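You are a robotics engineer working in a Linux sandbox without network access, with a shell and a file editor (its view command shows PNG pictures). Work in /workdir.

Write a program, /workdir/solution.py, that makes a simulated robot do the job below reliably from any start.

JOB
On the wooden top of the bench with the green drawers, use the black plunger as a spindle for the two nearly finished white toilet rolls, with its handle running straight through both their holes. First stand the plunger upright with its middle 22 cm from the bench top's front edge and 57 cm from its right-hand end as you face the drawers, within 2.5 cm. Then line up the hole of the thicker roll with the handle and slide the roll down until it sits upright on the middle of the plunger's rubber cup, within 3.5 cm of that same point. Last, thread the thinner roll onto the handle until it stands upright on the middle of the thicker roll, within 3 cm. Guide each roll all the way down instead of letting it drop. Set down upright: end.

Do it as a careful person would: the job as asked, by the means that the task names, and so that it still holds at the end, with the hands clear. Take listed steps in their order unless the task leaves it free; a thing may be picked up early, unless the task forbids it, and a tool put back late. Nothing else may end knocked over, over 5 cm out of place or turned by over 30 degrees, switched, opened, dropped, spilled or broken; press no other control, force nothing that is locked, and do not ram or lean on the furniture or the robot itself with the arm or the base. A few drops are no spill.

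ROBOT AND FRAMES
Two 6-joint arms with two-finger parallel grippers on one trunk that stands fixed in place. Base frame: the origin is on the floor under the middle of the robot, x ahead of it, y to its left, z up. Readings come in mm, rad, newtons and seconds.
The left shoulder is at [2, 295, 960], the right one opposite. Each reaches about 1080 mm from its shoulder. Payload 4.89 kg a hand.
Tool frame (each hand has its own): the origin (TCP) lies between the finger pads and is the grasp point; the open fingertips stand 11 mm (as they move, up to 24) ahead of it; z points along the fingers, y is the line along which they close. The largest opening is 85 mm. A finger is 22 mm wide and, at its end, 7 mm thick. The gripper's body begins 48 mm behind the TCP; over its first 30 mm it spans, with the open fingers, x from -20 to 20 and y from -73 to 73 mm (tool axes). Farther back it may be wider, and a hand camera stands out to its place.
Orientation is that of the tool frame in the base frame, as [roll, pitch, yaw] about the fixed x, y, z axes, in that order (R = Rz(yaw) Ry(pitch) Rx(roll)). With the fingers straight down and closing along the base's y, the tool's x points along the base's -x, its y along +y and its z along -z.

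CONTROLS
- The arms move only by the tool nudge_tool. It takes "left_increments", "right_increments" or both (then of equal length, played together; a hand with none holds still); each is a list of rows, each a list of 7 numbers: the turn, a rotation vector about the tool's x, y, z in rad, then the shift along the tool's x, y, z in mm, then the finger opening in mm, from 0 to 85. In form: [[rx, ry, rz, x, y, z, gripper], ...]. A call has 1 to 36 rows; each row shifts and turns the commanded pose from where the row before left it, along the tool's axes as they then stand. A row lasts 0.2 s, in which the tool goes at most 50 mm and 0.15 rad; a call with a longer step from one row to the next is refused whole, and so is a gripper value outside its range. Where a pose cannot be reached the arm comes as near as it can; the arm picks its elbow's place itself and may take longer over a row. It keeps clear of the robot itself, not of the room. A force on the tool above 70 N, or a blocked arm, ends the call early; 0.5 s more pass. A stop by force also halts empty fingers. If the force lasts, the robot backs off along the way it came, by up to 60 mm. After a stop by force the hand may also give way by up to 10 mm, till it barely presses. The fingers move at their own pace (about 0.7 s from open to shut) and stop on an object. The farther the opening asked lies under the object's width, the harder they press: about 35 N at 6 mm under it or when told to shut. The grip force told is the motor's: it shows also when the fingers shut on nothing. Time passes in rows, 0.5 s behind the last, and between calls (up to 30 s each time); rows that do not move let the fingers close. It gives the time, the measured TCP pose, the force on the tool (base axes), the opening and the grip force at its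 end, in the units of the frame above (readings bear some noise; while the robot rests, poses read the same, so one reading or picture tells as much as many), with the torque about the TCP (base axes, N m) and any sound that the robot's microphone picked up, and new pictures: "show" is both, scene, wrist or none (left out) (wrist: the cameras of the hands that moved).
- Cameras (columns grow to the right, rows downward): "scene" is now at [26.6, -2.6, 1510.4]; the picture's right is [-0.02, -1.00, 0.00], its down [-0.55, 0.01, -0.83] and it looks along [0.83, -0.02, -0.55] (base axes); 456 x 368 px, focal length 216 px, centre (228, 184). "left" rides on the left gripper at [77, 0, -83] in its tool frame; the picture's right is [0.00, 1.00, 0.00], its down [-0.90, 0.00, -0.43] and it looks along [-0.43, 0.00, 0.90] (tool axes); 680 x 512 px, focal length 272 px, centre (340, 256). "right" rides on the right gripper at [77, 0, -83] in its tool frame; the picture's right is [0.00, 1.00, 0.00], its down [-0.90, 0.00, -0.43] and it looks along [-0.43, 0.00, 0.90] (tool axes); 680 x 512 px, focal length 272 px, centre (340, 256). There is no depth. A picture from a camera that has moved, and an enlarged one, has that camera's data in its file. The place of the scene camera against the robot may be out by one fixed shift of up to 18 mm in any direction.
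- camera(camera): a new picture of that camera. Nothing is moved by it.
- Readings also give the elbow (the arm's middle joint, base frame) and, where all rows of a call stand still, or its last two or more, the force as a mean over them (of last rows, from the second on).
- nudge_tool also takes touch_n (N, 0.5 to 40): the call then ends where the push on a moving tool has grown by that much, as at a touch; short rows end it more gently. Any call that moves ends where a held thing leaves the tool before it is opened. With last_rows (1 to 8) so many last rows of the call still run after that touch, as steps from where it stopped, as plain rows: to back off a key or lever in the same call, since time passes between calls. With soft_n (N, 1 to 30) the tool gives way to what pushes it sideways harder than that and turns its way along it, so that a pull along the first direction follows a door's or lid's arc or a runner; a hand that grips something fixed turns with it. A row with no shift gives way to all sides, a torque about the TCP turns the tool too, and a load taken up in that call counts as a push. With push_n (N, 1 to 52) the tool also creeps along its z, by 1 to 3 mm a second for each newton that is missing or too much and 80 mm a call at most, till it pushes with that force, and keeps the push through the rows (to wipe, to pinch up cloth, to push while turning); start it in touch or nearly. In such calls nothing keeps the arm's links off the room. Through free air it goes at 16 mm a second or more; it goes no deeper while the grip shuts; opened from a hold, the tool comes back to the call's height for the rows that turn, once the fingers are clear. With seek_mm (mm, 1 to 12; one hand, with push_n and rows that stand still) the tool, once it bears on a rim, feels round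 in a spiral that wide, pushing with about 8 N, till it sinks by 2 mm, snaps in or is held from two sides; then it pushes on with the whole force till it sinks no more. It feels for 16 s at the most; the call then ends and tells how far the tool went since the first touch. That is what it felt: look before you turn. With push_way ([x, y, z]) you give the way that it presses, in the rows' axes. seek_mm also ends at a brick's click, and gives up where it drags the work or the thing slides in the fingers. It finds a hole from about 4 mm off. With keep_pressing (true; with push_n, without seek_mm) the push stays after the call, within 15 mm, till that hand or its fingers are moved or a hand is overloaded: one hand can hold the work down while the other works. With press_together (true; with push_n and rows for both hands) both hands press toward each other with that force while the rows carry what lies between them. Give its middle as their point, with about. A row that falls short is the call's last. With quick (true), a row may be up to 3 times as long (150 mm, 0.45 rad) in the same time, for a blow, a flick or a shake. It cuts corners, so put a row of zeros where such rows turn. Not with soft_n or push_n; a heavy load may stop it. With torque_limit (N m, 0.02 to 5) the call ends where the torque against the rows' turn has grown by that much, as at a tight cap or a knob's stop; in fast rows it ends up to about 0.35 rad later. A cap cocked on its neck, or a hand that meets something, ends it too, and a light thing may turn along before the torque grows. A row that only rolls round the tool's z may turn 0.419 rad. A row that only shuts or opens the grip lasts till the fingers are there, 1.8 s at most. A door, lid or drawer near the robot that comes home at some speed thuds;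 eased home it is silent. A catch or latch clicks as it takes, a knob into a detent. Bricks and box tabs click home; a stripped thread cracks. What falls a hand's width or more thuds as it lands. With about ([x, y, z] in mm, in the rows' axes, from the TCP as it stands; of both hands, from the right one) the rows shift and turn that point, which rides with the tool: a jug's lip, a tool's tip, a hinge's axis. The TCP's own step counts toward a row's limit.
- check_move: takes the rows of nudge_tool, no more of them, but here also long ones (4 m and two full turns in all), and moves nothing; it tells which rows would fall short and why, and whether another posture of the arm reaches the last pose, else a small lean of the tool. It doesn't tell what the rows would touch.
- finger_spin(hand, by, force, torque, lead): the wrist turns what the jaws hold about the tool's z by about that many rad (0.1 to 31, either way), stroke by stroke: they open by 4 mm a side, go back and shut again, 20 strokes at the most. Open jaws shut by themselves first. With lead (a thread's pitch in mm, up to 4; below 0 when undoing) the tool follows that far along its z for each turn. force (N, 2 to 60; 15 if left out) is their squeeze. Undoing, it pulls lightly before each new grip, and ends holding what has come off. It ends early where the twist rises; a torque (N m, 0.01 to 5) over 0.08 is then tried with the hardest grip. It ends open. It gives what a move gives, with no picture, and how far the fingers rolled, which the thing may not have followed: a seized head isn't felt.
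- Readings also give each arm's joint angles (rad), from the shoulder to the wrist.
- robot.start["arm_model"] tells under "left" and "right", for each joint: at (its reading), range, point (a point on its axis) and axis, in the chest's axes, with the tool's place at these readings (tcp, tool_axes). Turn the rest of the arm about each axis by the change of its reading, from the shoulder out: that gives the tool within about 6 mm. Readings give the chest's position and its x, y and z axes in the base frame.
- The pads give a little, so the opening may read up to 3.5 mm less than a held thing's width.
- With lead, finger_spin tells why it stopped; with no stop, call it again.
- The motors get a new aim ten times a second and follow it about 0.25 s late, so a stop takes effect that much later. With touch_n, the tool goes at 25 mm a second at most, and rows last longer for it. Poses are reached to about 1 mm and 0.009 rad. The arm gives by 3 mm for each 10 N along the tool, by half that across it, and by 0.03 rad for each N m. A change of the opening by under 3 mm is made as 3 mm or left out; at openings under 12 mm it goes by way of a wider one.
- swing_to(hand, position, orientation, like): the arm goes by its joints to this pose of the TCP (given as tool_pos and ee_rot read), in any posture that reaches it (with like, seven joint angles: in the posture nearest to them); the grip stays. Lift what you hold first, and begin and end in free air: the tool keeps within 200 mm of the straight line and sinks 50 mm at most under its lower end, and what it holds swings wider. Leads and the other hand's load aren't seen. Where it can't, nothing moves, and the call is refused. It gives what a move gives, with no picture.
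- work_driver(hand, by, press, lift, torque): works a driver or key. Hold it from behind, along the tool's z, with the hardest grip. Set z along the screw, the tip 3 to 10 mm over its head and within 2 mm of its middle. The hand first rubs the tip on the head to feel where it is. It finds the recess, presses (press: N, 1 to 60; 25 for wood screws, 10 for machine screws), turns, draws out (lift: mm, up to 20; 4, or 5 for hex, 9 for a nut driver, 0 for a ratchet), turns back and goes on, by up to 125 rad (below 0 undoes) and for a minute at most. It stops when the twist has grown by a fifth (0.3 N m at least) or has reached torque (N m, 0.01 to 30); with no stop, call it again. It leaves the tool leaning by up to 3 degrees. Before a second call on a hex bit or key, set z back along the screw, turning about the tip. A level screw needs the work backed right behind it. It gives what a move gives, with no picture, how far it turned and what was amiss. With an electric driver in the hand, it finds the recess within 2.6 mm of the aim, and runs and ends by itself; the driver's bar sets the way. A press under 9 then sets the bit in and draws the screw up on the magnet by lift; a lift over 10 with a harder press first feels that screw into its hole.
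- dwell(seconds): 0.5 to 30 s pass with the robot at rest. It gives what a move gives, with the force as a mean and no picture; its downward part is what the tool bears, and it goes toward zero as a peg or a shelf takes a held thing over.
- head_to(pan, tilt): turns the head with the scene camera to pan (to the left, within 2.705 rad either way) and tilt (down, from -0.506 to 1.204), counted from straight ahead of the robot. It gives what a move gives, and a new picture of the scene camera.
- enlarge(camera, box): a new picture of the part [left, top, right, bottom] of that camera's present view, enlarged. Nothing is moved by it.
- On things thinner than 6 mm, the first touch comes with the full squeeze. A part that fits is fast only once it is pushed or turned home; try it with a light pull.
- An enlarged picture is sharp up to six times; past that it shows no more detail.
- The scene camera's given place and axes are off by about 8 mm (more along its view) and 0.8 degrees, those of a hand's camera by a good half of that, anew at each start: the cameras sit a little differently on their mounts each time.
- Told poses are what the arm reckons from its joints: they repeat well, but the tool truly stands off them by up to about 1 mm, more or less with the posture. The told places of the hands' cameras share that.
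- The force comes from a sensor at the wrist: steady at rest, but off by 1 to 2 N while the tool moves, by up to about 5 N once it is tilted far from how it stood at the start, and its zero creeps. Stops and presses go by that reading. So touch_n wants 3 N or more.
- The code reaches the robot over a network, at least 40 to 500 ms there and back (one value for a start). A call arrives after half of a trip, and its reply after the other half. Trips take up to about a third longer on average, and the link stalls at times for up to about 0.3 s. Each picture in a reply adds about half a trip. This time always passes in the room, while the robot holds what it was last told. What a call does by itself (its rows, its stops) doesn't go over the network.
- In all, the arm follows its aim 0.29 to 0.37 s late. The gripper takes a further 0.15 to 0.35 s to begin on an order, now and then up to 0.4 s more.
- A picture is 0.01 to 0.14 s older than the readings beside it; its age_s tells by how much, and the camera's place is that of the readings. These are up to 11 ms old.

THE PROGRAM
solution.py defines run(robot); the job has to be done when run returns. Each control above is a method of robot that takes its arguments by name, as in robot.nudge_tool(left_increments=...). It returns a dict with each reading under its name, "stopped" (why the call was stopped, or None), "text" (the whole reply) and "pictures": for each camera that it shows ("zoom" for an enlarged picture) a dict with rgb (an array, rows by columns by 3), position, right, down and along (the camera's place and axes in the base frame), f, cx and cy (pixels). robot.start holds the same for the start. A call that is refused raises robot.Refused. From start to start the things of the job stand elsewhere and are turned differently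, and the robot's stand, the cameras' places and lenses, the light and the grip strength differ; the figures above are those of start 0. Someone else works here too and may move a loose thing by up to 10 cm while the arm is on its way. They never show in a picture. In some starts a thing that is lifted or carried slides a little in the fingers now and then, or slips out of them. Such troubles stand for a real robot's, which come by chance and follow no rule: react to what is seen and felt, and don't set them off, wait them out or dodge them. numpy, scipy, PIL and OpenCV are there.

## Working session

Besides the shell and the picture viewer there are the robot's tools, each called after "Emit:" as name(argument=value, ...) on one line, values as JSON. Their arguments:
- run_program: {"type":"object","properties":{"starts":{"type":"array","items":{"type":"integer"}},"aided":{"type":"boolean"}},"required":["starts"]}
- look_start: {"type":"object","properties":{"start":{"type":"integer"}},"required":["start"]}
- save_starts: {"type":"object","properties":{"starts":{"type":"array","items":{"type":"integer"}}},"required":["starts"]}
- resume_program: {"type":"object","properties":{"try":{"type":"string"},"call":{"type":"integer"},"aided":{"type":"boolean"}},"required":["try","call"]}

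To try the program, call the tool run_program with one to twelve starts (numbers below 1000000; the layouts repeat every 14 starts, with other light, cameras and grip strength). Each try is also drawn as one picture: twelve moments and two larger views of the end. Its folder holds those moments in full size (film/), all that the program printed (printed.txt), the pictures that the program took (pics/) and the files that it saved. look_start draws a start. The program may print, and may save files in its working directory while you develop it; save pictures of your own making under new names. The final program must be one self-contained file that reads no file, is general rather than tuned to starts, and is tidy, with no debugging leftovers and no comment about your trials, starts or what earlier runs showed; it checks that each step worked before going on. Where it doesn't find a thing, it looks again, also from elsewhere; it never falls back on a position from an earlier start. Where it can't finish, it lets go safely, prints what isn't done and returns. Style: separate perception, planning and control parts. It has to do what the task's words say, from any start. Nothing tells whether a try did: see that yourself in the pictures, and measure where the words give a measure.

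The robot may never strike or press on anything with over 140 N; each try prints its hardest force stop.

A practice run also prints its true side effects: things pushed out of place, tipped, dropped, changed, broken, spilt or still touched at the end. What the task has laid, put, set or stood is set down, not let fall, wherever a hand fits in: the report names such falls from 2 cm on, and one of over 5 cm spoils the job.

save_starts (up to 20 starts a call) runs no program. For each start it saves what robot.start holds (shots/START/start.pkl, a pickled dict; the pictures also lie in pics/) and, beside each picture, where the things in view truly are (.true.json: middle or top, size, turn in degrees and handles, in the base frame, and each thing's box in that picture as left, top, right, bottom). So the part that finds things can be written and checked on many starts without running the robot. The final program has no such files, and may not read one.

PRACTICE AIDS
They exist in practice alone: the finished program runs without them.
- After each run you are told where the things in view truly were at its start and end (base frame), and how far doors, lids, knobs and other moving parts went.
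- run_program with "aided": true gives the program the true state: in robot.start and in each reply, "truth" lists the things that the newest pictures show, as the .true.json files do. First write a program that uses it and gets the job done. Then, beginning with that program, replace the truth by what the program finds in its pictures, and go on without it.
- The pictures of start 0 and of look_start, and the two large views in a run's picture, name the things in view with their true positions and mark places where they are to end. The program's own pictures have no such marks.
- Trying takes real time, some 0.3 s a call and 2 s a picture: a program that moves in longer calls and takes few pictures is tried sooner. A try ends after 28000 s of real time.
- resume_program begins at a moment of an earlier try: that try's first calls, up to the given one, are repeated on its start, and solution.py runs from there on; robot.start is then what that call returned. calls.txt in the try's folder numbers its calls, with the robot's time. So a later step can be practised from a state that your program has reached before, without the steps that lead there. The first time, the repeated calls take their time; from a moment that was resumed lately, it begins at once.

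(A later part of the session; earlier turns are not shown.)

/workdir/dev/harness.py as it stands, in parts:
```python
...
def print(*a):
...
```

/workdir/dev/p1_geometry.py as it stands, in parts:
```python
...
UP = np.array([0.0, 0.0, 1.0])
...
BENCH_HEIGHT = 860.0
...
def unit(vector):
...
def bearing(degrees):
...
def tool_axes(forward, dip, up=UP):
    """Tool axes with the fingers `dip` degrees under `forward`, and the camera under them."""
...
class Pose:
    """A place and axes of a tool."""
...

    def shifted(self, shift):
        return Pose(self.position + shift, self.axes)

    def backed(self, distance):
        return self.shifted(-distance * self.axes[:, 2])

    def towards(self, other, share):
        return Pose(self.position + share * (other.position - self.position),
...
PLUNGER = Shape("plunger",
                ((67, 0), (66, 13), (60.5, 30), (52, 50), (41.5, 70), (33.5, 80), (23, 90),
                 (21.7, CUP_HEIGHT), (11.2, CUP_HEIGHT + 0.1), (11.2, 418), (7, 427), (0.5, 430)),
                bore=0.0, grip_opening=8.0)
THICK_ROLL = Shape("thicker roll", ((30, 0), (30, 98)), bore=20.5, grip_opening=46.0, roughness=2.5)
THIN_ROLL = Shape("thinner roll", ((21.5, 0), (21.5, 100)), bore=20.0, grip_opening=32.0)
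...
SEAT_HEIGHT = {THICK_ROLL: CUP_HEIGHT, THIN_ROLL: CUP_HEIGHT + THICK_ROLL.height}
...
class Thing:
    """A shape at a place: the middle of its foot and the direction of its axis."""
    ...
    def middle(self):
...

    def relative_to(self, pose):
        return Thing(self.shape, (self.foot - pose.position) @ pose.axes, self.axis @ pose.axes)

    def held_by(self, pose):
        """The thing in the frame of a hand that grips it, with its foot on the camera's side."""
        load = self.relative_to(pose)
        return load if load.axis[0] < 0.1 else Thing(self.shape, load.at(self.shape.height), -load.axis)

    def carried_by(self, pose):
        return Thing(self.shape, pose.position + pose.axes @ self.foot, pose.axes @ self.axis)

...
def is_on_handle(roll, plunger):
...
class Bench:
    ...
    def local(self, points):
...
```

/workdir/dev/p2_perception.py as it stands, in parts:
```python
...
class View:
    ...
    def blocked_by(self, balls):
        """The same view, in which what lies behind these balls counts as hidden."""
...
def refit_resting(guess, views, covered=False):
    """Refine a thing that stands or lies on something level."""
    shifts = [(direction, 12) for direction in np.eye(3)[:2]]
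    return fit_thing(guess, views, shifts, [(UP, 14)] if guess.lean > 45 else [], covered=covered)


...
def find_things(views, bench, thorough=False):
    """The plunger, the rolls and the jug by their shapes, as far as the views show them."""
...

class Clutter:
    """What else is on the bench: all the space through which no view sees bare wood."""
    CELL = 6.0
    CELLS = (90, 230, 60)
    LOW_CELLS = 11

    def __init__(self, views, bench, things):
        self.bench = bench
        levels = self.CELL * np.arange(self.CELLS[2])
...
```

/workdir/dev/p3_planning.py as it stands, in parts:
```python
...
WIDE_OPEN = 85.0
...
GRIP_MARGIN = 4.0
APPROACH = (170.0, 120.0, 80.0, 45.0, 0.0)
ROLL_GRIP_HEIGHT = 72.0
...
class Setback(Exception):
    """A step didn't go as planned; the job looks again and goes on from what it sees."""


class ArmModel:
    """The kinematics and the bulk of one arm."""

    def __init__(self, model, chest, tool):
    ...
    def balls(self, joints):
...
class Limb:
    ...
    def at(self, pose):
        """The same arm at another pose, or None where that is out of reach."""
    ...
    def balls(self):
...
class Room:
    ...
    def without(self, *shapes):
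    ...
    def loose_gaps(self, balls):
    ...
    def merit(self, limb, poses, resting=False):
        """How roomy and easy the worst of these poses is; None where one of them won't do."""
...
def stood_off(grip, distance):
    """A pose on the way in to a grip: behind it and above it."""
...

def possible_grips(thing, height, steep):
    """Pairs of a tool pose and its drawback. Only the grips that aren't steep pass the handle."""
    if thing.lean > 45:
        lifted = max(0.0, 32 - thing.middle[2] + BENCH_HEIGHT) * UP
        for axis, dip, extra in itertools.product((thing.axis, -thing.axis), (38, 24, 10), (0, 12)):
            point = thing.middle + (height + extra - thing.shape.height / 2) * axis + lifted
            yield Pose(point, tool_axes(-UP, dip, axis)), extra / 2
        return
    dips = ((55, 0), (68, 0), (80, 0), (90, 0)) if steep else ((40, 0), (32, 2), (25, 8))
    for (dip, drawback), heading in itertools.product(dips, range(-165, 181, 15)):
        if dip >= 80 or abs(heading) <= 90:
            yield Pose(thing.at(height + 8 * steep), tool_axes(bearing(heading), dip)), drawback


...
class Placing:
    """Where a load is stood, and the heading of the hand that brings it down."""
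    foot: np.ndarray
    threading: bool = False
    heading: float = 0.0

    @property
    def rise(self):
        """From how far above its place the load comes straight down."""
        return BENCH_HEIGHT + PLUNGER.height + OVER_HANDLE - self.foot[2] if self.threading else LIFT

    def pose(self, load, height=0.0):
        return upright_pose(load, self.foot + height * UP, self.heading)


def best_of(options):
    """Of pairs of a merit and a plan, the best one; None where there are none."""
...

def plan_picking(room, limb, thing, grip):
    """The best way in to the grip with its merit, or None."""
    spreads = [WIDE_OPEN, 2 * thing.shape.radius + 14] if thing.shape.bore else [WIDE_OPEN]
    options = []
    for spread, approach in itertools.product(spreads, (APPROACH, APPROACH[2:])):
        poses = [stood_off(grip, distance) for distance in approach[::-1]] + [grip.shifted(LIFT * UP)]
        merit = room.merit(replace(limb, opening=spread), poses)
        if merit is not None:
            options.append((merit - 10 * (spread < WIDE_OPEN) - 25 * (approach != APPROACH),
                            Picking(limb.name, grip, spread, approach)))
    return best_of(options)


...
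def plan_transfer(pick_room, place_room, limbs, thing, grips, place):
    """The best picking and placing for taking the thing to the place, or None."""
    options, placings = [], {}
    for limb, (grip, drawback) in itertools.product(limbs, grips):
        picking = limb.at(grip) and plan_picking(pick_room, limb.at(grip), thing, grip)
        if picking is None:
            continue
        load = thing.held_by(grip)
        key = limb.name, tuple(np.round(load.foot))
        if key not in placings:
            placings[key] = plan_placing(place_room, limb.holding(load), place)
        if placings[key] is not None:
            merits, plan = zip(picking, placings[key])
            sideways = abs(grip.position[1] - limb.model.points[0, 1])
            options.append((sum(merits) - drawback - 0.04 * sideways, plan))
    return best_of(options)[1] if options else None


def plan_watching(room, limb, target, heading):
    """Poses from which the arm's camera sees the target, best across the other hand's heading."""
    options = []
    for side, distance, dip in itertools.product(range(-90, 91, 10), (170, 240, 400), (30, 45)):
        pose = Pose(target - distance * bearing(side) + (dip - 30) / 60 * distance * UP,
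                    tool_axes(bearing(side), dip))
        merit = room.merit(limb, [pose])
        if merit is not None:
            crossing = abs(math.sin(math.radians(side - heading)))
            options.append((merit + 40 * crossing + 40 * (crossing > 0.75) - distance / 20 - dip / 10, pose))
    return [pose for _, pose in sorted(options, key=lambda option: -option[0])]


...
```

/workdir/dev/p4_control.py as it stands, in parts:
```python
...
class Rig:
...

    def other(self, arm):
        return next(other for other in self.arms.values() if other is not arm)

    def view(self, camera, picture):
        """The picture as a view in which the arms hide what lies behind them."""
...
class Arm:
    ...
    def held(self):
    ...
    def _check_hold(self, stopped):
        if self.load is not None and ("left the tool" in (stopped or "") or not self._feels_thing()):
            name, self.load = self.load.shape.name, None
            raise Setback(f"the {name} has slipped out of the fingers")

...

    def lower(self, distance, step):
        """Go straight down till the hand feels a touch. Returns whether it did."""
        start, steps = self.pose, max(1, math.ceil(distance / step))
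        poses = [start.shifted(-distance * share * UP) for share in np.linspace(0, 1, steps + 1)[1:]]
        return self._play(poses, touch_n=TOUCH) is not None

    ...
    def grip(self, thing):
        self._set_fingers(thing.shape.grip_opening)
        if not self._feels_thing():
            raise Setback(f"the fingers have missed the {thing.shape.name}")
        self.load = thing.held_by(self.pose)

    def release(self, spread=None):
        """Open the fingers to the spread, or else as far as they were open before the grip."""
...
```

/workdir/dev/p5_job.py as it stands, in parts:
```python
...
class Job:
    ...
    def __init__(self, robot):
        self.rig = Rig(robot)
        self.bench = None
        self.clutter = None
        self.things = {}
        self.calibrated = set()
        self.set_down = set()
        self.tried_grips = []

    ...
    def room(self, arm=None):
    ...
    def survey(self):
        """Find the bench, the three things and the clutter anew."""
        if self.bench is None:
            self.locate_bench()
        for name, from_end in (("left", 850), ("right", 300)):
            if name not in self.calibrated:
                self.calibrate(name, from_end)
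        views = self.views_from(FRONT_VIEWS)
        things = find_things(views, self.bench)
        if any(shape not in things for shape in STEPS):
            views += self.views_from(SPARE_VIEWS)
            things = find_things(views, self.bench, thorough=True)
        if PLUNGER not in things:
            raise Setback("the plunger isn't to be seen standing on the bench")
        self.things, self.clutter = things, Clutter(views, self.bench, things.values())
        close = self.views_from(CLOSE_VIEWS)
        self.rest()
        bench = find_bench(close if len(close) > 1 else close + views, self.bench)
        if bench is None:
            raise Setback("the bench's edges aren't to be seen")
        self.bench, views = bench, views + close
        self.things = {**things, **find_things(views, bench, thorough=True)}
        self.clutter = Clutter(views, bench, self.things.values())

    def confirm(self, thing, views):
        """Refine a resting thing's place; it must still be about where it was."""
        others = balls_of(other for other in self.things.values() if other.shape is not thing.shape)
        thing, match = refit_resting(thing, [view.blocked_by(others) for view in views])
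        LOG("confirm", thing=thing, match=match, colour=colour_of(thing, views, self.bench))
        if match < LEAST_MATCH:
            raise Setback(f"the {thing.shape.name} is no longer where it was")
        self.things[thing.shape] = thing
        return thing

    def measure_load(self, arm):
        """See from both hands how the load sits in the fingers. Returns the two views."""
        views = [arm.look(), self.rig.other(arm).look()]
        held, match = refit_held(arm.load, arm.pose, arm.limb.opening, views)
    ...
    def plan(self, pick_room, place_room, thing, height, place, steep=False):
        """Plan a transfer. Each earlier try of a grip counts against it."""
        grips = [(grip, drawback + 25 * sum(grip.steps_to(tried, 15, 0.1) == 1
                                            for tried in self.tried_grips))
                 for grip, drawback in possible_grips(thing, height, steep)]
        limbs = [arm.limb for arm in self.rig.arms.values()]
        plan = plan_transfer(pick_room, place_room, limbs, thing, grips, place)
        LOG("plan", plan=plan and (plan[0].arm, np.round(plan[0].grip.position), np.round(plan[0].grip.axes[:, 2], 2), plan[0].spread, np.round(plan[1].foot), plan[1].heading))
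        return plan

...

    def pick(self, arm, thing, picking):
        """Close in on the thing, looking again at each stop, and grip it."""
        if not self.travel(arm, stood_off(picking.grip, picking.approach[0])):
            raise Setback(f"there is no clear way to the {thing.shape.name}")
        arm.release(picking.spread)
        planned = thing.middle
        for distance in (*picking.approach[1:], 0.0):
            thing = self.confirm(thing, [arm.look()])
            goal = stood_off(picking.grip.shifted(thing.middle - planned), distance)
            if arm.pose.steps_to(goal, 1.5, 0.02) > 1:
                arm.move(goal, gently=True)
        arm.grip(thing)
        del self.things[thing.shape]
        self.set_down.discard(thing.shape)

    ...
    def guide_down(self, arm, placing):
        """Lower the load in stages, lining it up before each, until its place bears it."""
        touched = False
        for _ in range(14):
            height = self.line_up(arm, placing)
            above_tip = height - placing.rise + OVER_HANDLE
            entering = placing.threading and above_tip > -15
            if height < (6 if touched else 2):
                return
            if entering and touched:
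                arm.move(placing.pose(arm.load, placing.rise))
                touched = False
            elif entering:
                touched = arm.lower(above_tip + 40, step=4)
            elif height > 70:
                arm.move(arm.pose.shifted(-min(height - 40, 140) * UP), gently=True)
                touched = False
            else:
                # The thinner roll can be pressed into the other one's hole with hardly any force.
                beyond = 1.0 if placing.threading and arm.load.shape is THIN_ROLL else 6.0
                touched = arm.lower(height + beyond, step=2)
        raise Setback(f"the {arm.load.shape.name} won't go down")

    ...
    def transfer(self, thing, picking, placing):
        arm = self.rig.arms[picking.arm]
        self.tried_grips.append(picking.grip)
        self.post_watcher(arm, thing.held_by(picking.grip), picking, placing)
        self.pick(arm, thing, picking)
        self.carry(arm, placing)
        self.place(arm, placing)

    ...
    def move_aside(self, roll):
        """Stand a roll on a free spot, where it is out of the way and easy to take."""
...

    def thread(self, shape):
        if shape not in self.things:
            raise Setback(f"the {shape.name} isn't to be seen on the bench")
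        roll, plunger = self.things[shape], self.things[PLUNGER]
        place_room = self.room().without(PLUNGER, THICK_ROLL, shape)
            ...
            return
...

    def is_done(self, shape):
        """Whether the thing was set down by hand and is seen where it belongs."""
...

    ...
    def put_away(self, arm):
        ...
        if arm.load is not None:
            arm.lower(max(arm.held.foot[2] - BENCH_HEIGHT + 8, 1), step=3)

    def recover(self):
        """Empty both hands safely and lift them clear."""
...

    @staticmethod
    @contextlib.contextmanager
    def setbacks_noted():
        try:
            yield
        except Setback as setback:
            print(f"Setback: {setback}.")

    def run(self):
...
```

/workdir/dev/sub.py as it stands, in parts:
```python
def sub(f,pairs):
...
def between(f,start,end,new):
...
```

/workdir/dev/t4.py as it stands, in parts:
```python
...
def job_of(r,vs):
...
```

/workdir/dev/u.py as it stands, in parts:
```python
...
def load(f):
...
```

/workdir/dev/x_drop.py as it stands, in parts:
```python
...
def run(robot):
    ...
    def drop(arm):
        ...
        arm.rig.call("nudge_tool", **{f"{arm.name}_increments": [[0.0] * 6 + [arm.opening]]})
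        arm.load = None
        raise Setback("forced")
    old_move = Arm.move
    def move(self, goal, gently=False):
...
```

```bash
cd /workdir/dev; python3 - <<'E'
from sub import *
between('p1_geometry.py','    def held_by(self, pose):','    def carried_by(','''    def shifted(self, shift):
        return Thing(self.shape, self.foot + shift, self.axis)

    def reversed(self):
        return Thing(self.shape, self.at(self.shape.height), -self.axis)

''')
sub('p1_geometry.py',[('''    def relative_to(self, pose):''','''    @property
    def is_lying(self):
        return self.lean > 45

    def relative_to(self, pose):''')])
sub('p2_perception.py',[("if guess.lean > 45 else []","if guess.is_lying else []"),
('''class Clutter:''','''def with_same_top(roll, before):
    """A lying roll with its axis towards the end that was up: it topples away from where it stood."""
    towards_top = before.axis if before.is_lying else roll.middle - before.middle
    return roll.reversed() if roll.is_lying and roll.axis @ towards_top < 0 else roll


class Clutter:''')])
sub('p3_planning.py',[
('''    if thing.lean > 45:
        lifted = max(0.0, 32 - thing.middle[2] + BENCH_HEIGHT) * UP
        for axis, dip, extra in itertools.product((thing.axis, -thing.axis), (38, 24, 10), (0, 12)):
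            point = thing.middle + (height + extra - thing.shape.height / 2) * axis + lifted
            yield Pose(point, tool_axes(-UP, dip, axis)), extra / 2
        return
''','''    if thing.is_lying:
        for dip, extra in itertools.product((38, 24, 10, 0), (0, 12, -15, -30)):
            yield Pose(off_bench(thing.at(height + extra)), tool_axes(-UP, dip, thing.axis)), abs(extra) / 2
        return
'''),
('''def possible_grips(''','''def off_bench(point):
    """The point, raised until fingers that point down keep off the bench."""
    return point + max(0.0, BENCH_HEIGHT + 32 - point[2]) * UP


def possible_grips('''),
('''def plan_picking(room, limb, thing, grip):
    """The best way in to the grip with its merit, or None."""
    spreads = [WIDE_OPEN, 2 * thing.shape.radius + 14] if thing.shape.bore else [WIDE_OPEN]
    options = []
''','''def plan_picking(room, limb, grip, spreads):
    """The best way in to the grip with its merit, or None."""
    limb, options = limb.at(grip), []
    if limb is None:
        return None
'''),
('''    options, placings = [], {}
''','''    spreads = [WIDE_OPEN, 2 * thing.shape.radius + 14] if thing.shape.bore else [WIDE_OPEN]
    options, placings = [], {}
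'''),
("limb.at(grip) and plan_picking(pick_room, limb.at(grip), thing, grip)","plan_picking(pick_room, limb, grip, spreads)"),
("thing.held_by(grip)","thing.relative_to(grip)"),
('''def plan_watching(''','''def plan_shove(room, limbs, roll, shift):
    """The best way to set the fingertips behind a lying roll to push it along its axis, or None."""
    others, way = room.without(roll.shape), unit(shift)
    gaps = [others.loose_gaps(roll.shifted(share * shift).balls()).min() for share in np.linspace(0, 1, 8)]
    if min(gaps) < min(gaps[0] - 3, GRIP_MARGIN) or room.bench.local(roll.middle + shift)[:2].min() < 60:
        return None
    spread = roll.shape.bore + roll.shape.radius - 7
    options = []
    for limb, side, dip, behind in itertools.product(limbs, (way, -way), (-30, -15, 0, 15, 30), (20, 32)):
        start = Pose(off_bench(roll.middle - (roll.shape.height / 2 + behind) * way),
                     tool_axes(-UP, dip, side))
        picking = plan_picking(room, limb, start, [spread])
        if picking is not None:
            end = start.shifted(shift + 8 * way)
            pushing = others.merit(replace(limb, opening=spread),
                                   [start.towards(end, 0.5), end, stood_off(end, APPROACH[2])])
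            if pushing is not None:
                options.append((min(picking[0], pushing) - behind - abs(dip) / 3, picking[1]))
    return best_of(options)[1] if options else None


def plan_watching('''),
])
sub('p4_control.py',[
('''    def lower(self, distance, step):
        """Go straight down till the hand feels a touch. Returns whether it did."""
        start, steps = self.pose, max(1, math.ceil(distance / step))
        poses = [start.shifted(-distance * share * UP) for share in np.linspace(0, 1, steps + 1)[1:]]
''','''    def feel(self, shift, step):
        """A slow, straight move that ends early at a touch. Returns whether there was one."""
        start, steps = self.pose, max(1, math.ceil(np.linalg.norm(shift) / step))
        poses = [start.shifted(share * shift) for share in np.linspace(0, 1, steps + 1)[1:]]
'''),
("thing.held_by(self.pose)","thing.relative_to(self.pose)"),
('''            name, self.load = self.load.shape.name, None
            raise Setback(f"the {name} has slipped out of the fingers")''','''            lost, self.load = self.held, None
            raise Setback(f"the {lost.shape.name} has slipped out of the fingers", lost)'''),
])
sub('p3_planning.py',[('''the job looks again and goes on from what it sees."""
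''','''the job looks again and goes on from what it sees."""

    def __init__(self, reason, lost=None):
        super().__init__(reason)
        self.lost = lost
''')])
sub('p5_job.py',[
("thing.held_by(picking.grip)","thing.relative_to(picking.grip)"),
("arm.lower(above_tip + 40, step=4)","arm.feel(-(above_tip + 40) * UP, step=4)"),
("arm.lower(height + beyond, step=2)","arm.feel(-(height + beyond) * UP, step=2)"),
("arm.lower(max(arm.held.foot[2] - BENCH_HEIGHT + 8, 1), step=3)","arm.feel(-max(arm.held.foot[2] - BENCH_HEIGHT + 8, 1) * UP, step=3)"),
("        self.things = {}\n","        self.things = {}\n        self.last_known = {}\n"),
('''        self.things = {**things, **find_things(views, bench, thorough=True)}
''','''        things.update(find_things(views, bench, thorough=True))
        self.things = {shape: with_same_top(thing, self.last_known.get(shape, thing))
                       for shape, thing in things.items()}
        self.last_known.update(self.things)
'''),
('''    def pick(self, arm, thing, picking):
        """Close in on the thing, looking again at each stop, and grip it."""
''','''    def close_in(self, arm, thing, picking):
        """Bring the hand to the thing, looking again at each stop. Returns the thing as last seen."""
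'''),
('''        arm.grip(thing)
''','''        return thing

    def pick(self, arm, thing, picking):
        arm.grip(self.close_in(arm, thing, picking))
'''),
("        limbs = [arm.limb for arm in self.rig.arms.values()]\n        plan = plan_transfer(pick_room, place_room, limbs,","        plan = plan_transfer(pick_room, place_room, self.rig.limbs,"),
('''    @staticmethod
    @contextlib.contextmanager
    def setbacks_noted():
        try:
            yield
        except Setback as setback:
            print(f"Setback: {setback}.")
''','''    def note(self, setback):
        print(f"Setback: {setback}.")
        if setback.lost is not None:
            self.last_known[setback.lost.shape] = setback.lost

    @contextlib.contextmanager
    def setbacks_noted(self):
        try:
            yield
        except Setback as setback:
            self.note(setback)
'''),
('''                print(f"Setback: {setback}.")
                self.recover()''','''                self.note(setback)
                self.recover()'''),
("        self.things[thing.shape] = thing\n        self.set_down.add","        self.things[thing.shape] = self.last_known[thing.shape] = thing\n        self.set_down.add"),
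])
sub('p4_control.py',[('''    def other(self, arm):''','''    @property
    def limbs(self):
        return [arm.limb for arm in self.arms.values()]

    def other(self, arm):'''),
("""blocked_by(
            np.vstack([arm.limb.balls() for arm in self.arms.values()]))""","blocked_by(np.vstack([limb.balls() for limb in self.limbs]))")])
between('p5_job.py','    def thread(self, shape):','    def is_done(','''    def plan_threading(self, roll):
        plunger = self.things[PLUNGER]
        place_room = self.room().without(PLUNGER, THICK_ROLL, roll.shape)
        pick_room = place_room if is_on_handle(roll, plunger) else self.room().without(roll.shape)
        return self.plan(pick_room, place_room, roll, ROLL_GRIP_HEIGHT,
                         Placing(plunger.at(SEAT_HEIGHT[roll.shape]), threading=True))

    def shove_free(self, roll):
        """Push a lying roll along its axis to where it can be taken. Returns whether there was a way."""
        for distance in (50, -50, 80, -80, 120, -120, 170, -170):
            shift = distance * roll.axis
            picking = plan_shove(self.room(), self.rig.limbs, roll, shift)
            if picking and self.plan_threading(roll.shifted(shift)):
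                print(f"Pushing the {roll.shape.name} to where a hand fits round it.")
                arm = self.rig.arms[picking.arm]
                self.close_in(arm, roll, picking)
                arm.feel(shift + 8 * unit(shift), step=4)
                arm.move(arm.pose.shifted(-6 * unit(shift)), gently=True)
                arm.move(stood_off(arm.pose, APPROACH[2]), gently=True)
                arm.release(WIDE_OPEN)
                return True
        return False

    def thread(self, shape):
        """Thread the roll with its former top up if that can be done, or make it easier to take."""
        if shape not in self.things:
            raise Setback(f"the {shape.name} isn't to be seen on the bench")
        found = self.things[shape]
        for roll in (found, found.reversed()) if found.is_lying else (found,):
            plan = self.plan_threading(roll)
            if plan is not None:
                print(f"Threading the {shape.name}.")
                self.transfer(roll, *plan)
                return
            if roll.is_lying and self.shove_free(roll):
                return
        self.move_aside(found)

''')
sub('x_drop.py',[("        arm.load = None\n        raise Setback(\"forced\")","        lost, arm.load = arm.held, None\n        raise Setback(\"forced\", lost)")])
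E
cat > t15.py <<'E'
from t4 import *
r=Rec(sys.argv[1]); vs=[r.view(n) for n in list(r.files)[2:8]]; job=job_of(r,vs); b=job.bench
sh={'thin':THIN_ROLL,'thick':THICK_ROLL}[sys.argv[2]]
job.things[PLUNGER]=Thing(PLUNGER,b.goal,UP)
if sh is THIN_ROLL: job.things[THICK_ROLL]=Thing(THICK_ROLL,b.goal+116*UP,UP)
rng=np.random.default_rng(0); res=[]; t0=time.time()
while time.time()-t0<420:
    # topple from the climb point, then roll till something stops it
    p=b.goal-150*bearing(rng.uniform(10,75)); a=rng.choice([0,0,180])+rng.normal(10,25)
    th=Thing(sh,p+sh.radius*UP+sh.radius*bearing(a),bearing(a)); job.things.pop(sh,None); room=job.room()
    if room.loose_gaps(th.balls()).min()<-2: continue
    d=bearing(a+rng.choice([90,-90]))
    for k in range(int(rng.uniform(0,230)/2)):
        if room.loose_gaps(th.shifted(2*d).balls()).min()<-1: break
        th=th.shifted(2*d)
    if b.local(th.middle)[0]<15: continue
    job.things[sh]=th; g=room.loose_gaps(th.balls()).min(); how='NONE'
    for name,roll in (('',th),('rev-',th.reversed())):
        if job.plan_threading(roll): how=name+'direct'; break
        ok=next((dd for dd in (50,-50,80,-80,120,-120,170,-170) if plan_shove(job.room(),job.rig.limbs,roll,dd*roll.axis) and job.plan_threading(roll.shifted(dd*roll.axis))),None)
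        if ok: how=name+'shove'; break
    res.append((round(g),*np.round(b.local(th.middle)[:2]).astype(int).tolist(),round(a),how))
import collections; print(sys.argv[1:],collections.Counter(x[-1] for x in res)); print(sorted(x for x in res if x[-1] not in('direct','shove')))
E
(timeout 570 python3 t15.py 014_start5 thin > /tmp/a5.txt 2>&1 &  timeout 570 python3 t15.py 014_start11 thick > /tmp/a8.txt 2>&1; wait); cat /tmp/a5.txt /tmp/a8.txt
```

```text
['014_start5', 'thin'] Counter({'direct': 199, 'rev-direct': 52, 'NONE': 12, 'shove': 2})
[(-1, 124, 589, 46, 'rev-direct'), (-1, 152, 506, -21, 'rev-direct'), (-1, 158, 499, -15, 'rev-direct'), (-1, 162, 492, -6, 'rev-direct'), (-1, 162, 497, -13, 'rev-direct'), (-1, 169, 491, -6, 'rev-direct'), (-1, 177, 485, 2, 'rev-direct'), (-1, 179, 484, 3, 'rev-direct'), (-1, 181, 258, 214, 'rev-direct'), (-1, 188, 408, -53, 'rev-direct'), (-1, 189, 464, 9, 'rev-direct'), (-1, 205, 467, 18, 'rev-direct'), (-1, 211, 470, 27, 'NONE'), (0, 124, 590, 47, 'rev-direct'), (0, 126, 588, 52, 'rev-direct'), (0, 130, 586, 60, 'rev-direct'), (0, 145, 237, 203, 'NONE'), (0, 146, 504, -17, 'rev-direct'), (0, 152, 513, 147, 'NONE'), (0, 154, 496, -9, 'rev-direct'), (0, 155, 242, 199, 'NONE'), (0, 156, 500, -17, 'rev-direct'), (0, 158, 496, -12, 'rev-direct'), (0, 160, 501, -20, 'rev-direct'), (0, 162, 500, -19, 'rev-direct'), (0, 163, 505, -30, 'NONE'), (0, 165, 492, -9, 'rev-direct'), (0, 168, 495, -13, 'rev-direct'), (0, 168, 498, -20, 'NONE'), (0, 174, 489, -6, 'rev-direct'), (0, 175, 483, 4, 'rev-direct'), (0, 175, 498, -36, 'NONE'), (0, 177, 494, -40, 'NONE'), (0, 184, 483, 3, 'rev-direct'), (0, 188, 476, 14, 'rev-direct'), (0, 194, 465, 12, 'rev-direct'), (0, 197, 268, 219, 'rev-direct'), (0, 198, 399, -41, 'NONE'), (0, 199, 475, 17, 'rev-direct'),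 (0, 202, 466, 18, 'rev-direct'), (0, 203, 267, 216, 'rev-direct'), (0, 203, 474, 21, 'rev-direct'), (0, 210, 471, 27, 'NONE'), (1, 145, 512, -28, 'rev-direct'), (1, 153, 500, -15, 'rev-direct'), (1, 158, 505, -27, 'rev-direct'), (1, 198, 467, 12, 'rev-direct'), (1, 203, 467, 19, 'rev-direct'), (1, 207, 473, 21, 'NONE'), (3, 240, 259, 224, 'NONE'), (6, 168, 486, -9, 'rev-direct'), (7, 204, 278, 225, 'rev-direct'), (29, 187, 294, 216, 'rev-direct'), (32, 139, 269, 209, 'rev-direct'), (33, 167, 288, 213, 'rev-direct'), (37, 77, 256, 171, 'rev-direct'), (48, 187, 321, 234, 'rev-direct'), (50, 140, 292, 213, 'rev-direct'), (51, 48, 225, 170, 'rev-direct'), (67, 45, 262, 173, 'rev-direct'), (96, 29, 288, 178, 'rev-direct'), (98, 44, 306, 178, 'rev-direct'), (101, 60, 324, 176, 'rev-direct'), (128, 23, 330, 176, 'rev-direct')]
['014_start11', 'thick'] Counter({'direct': 217, 'rev-direct': 45, 'NONE': 29, 'rev-shove': 11, 'shove': 5})
[(-2, 172, 475, -9, 'NONE'), (-1, 90, 476, 164, 'NONE'), (-1, 101, 469, 150, 'rev-direct'), (-1, 128, 597, 54, 'NONE'), (-1, 133, 597, 68, 'NONE'), (-1, 160, 476, -23, 'NONE'), (-1, 163, 478, -19, 'NONE'), (-1, 167, 471, -16, 'NONE'), (-1, 167, 484, -9, 'NONE'), (-1, 171, 494, -38, 'NONE'), (-1, 173, 493, -28, 'NONE'), (-1, 183, 273, 219, 'rev-direct'), (-1, 223, 272, 231, 'NONE'), (0, 89, 476, 160, 'NONE'), (0, 104, 472, 172, 'rev-direct'), (0, 106, 231, 183, 'NONE'), (0, 107, 471, 164, 'rev-direct'), (0, 114, 236, 196, 'NONE'), (0, 126, 598, 52, 'rev-direct'), (0, 129, 241, 203, 'NONE'), (0, 134, 243, 203, 'rev-shove'), (0, 134, 601, 65, 'NONE'), (0, 169, 262, 214, 'NONE'), (0, 169, 492, -21, 'NONE'), (0, 171, 485, -9, 'NONE'), (0, 171, 491, -21, 'NONE'), (0, 172, 493, -27, 'NONE'), (0, 176, 479, -3, 'NONE'), (0, 177, 489, -36, 'NONE'), (0, 179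, 422, -65, 'rev-direct'), (0, 186, 405, -46, 'rev-direct'), (0, 211, 278, 224, 'NONE'), (2, 168, 480, -6, 'NONE'), (2, 237, 266, 231, 'NONE'), (4, 234, 271, 232, 'NONE'), (6, 93, 209, 184, 'NONE'), (10, 328, 261, 243, 'NONE'), (13, 172, 372, 237, 'rev-direct'), (14, 120, 250, 205, 'rev-shove'), (15, 125, 257, 200, 'rev-shove'), (16, 159, 277, 218, 'rev-direct'), (18, 170, 282, 212, 'rev-direct'), (20, 118, 256, 206, 'rev-shove'), (23, 133, 265, 209, 'rev-shove'), (23, 209, 303, 235, 'rev-direct'), (24, 149, 277, 208, 'rev-shove'), (25, 134, 269, 209, 'rev-shove'), (25, 193, 305, 229, 'rev-direct'), (26, 115, 266, 200, 'rev-shove'), (27, 81, 240, -40, 'rev-direct'), (28, 92, 253, 197, 'rev-direct'), (30, 72, 227, 184, 'rev-direct'), (33, 129, 276, 206, 'rev-shove'), (34, 261, 331, 248, 'rev-direct'), (35, 203, 316, 240, 'rev-direct'), (37, 151, 359, 229, 'rev-direct'), (40, 91, 267, 201, 'rev-direct'), (40, 100, 277, 193, 'rev-direct'), (40, 126, 284, 203, 'rev-shove'), (41, 91, 411, 248, 'rev-direct'), (43, 119, 396, 231, 'rev-direct'), (44, 123, 293, 192, 'rev-shove'), (44, 182, 324, 234, 'rev-direct'), (45, 171, 323, 232, 'rev-direct'), (52, 71, 267, 196, 'rev-direct'), (56, 71, 276, 190, 'rev-direct'), (56, 151, 334, 227, 'rev-direct'), (57, 150, 333, 227, 'rev-direct'), (61, 139, 338, 224, 'rev-direct'), (62, 41, 227, 170, 'rev-direct'), (64, 42, 240, 166, 'rev-direct'), (64, 43, 246, 183, 'rev-direct'), (66, 102, 376, 234, 'rev-direct'), (68, 104, 367, 224, 'rev-direct'), (72, 114, 349, 216, 'rev-direct'), (74, 105, 356, 222, 'rev-direct'), (74, 120, 339, 222, 'rev-direct'), (76, 96, 307, 207, 'rev-direct'), (79, 89, 374, 222, 'rev-direct'), (82, 42, 281, 187, 'rev-direct'), (83, 113, 332, 216, 'rev-direct'), (89, 23, 265, 180, 'rev-direct'), (89, 93, 350, 214, 'rev-direct'),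 (89, 99, 341, 211, 'rev-direct'), (92, 25, 276, 184, 'rev-direct')]
```

```bash
cd /workdir/dev; ls; wc -l p*.py; cat build.sh
```

```text
ba.pkl
ba.py
base0.py
build.sh
chk.py
col.py
e1.py
e2.py
e3.py
e4.py
e5.py
gm.pkl
gm.py
harness.py
load.py
mont.py
p1_geometry.py
p2_perception.py
p3_planning.py
p4_control.py
p5_job.py
prof.py
rec.py
reg.py
show.py
sub.py
t1.py
t10.py
t11.py
t12.py
t13.py
t14.py
t15.py
t16.py
t2.py
t3.py
t4.py
t5.py
t6.py
t7.py
t8.py
t9.py
u.py
x_drop.py
x_self.py
  221 p1_geometry.py
  484 p2_perception.py
  383 p3_planning.py
  128 p4_control.py
  409 p5_job.py
   31 prof.py
 1656 total
#!/bin/bash
# build.sh dev [extra.py] -> solution.py with harness; build.sh final -> clean program
cd /workdir/dev
if [ "$1" = final ]; then cat p1_*.py p2_*.py p3_*.py p4_*.py p5_*.py | grep -v '^ *LOG(' > ../solution.py
else cat p1_*.py p2_*.py p3_*.py p4_*.py p5_*.py harness.py $2 > ../solution.py; fi
python3 -m py_compile ../solution.py && wc -l ../solution.py; rm -rf ../__pycache__
```

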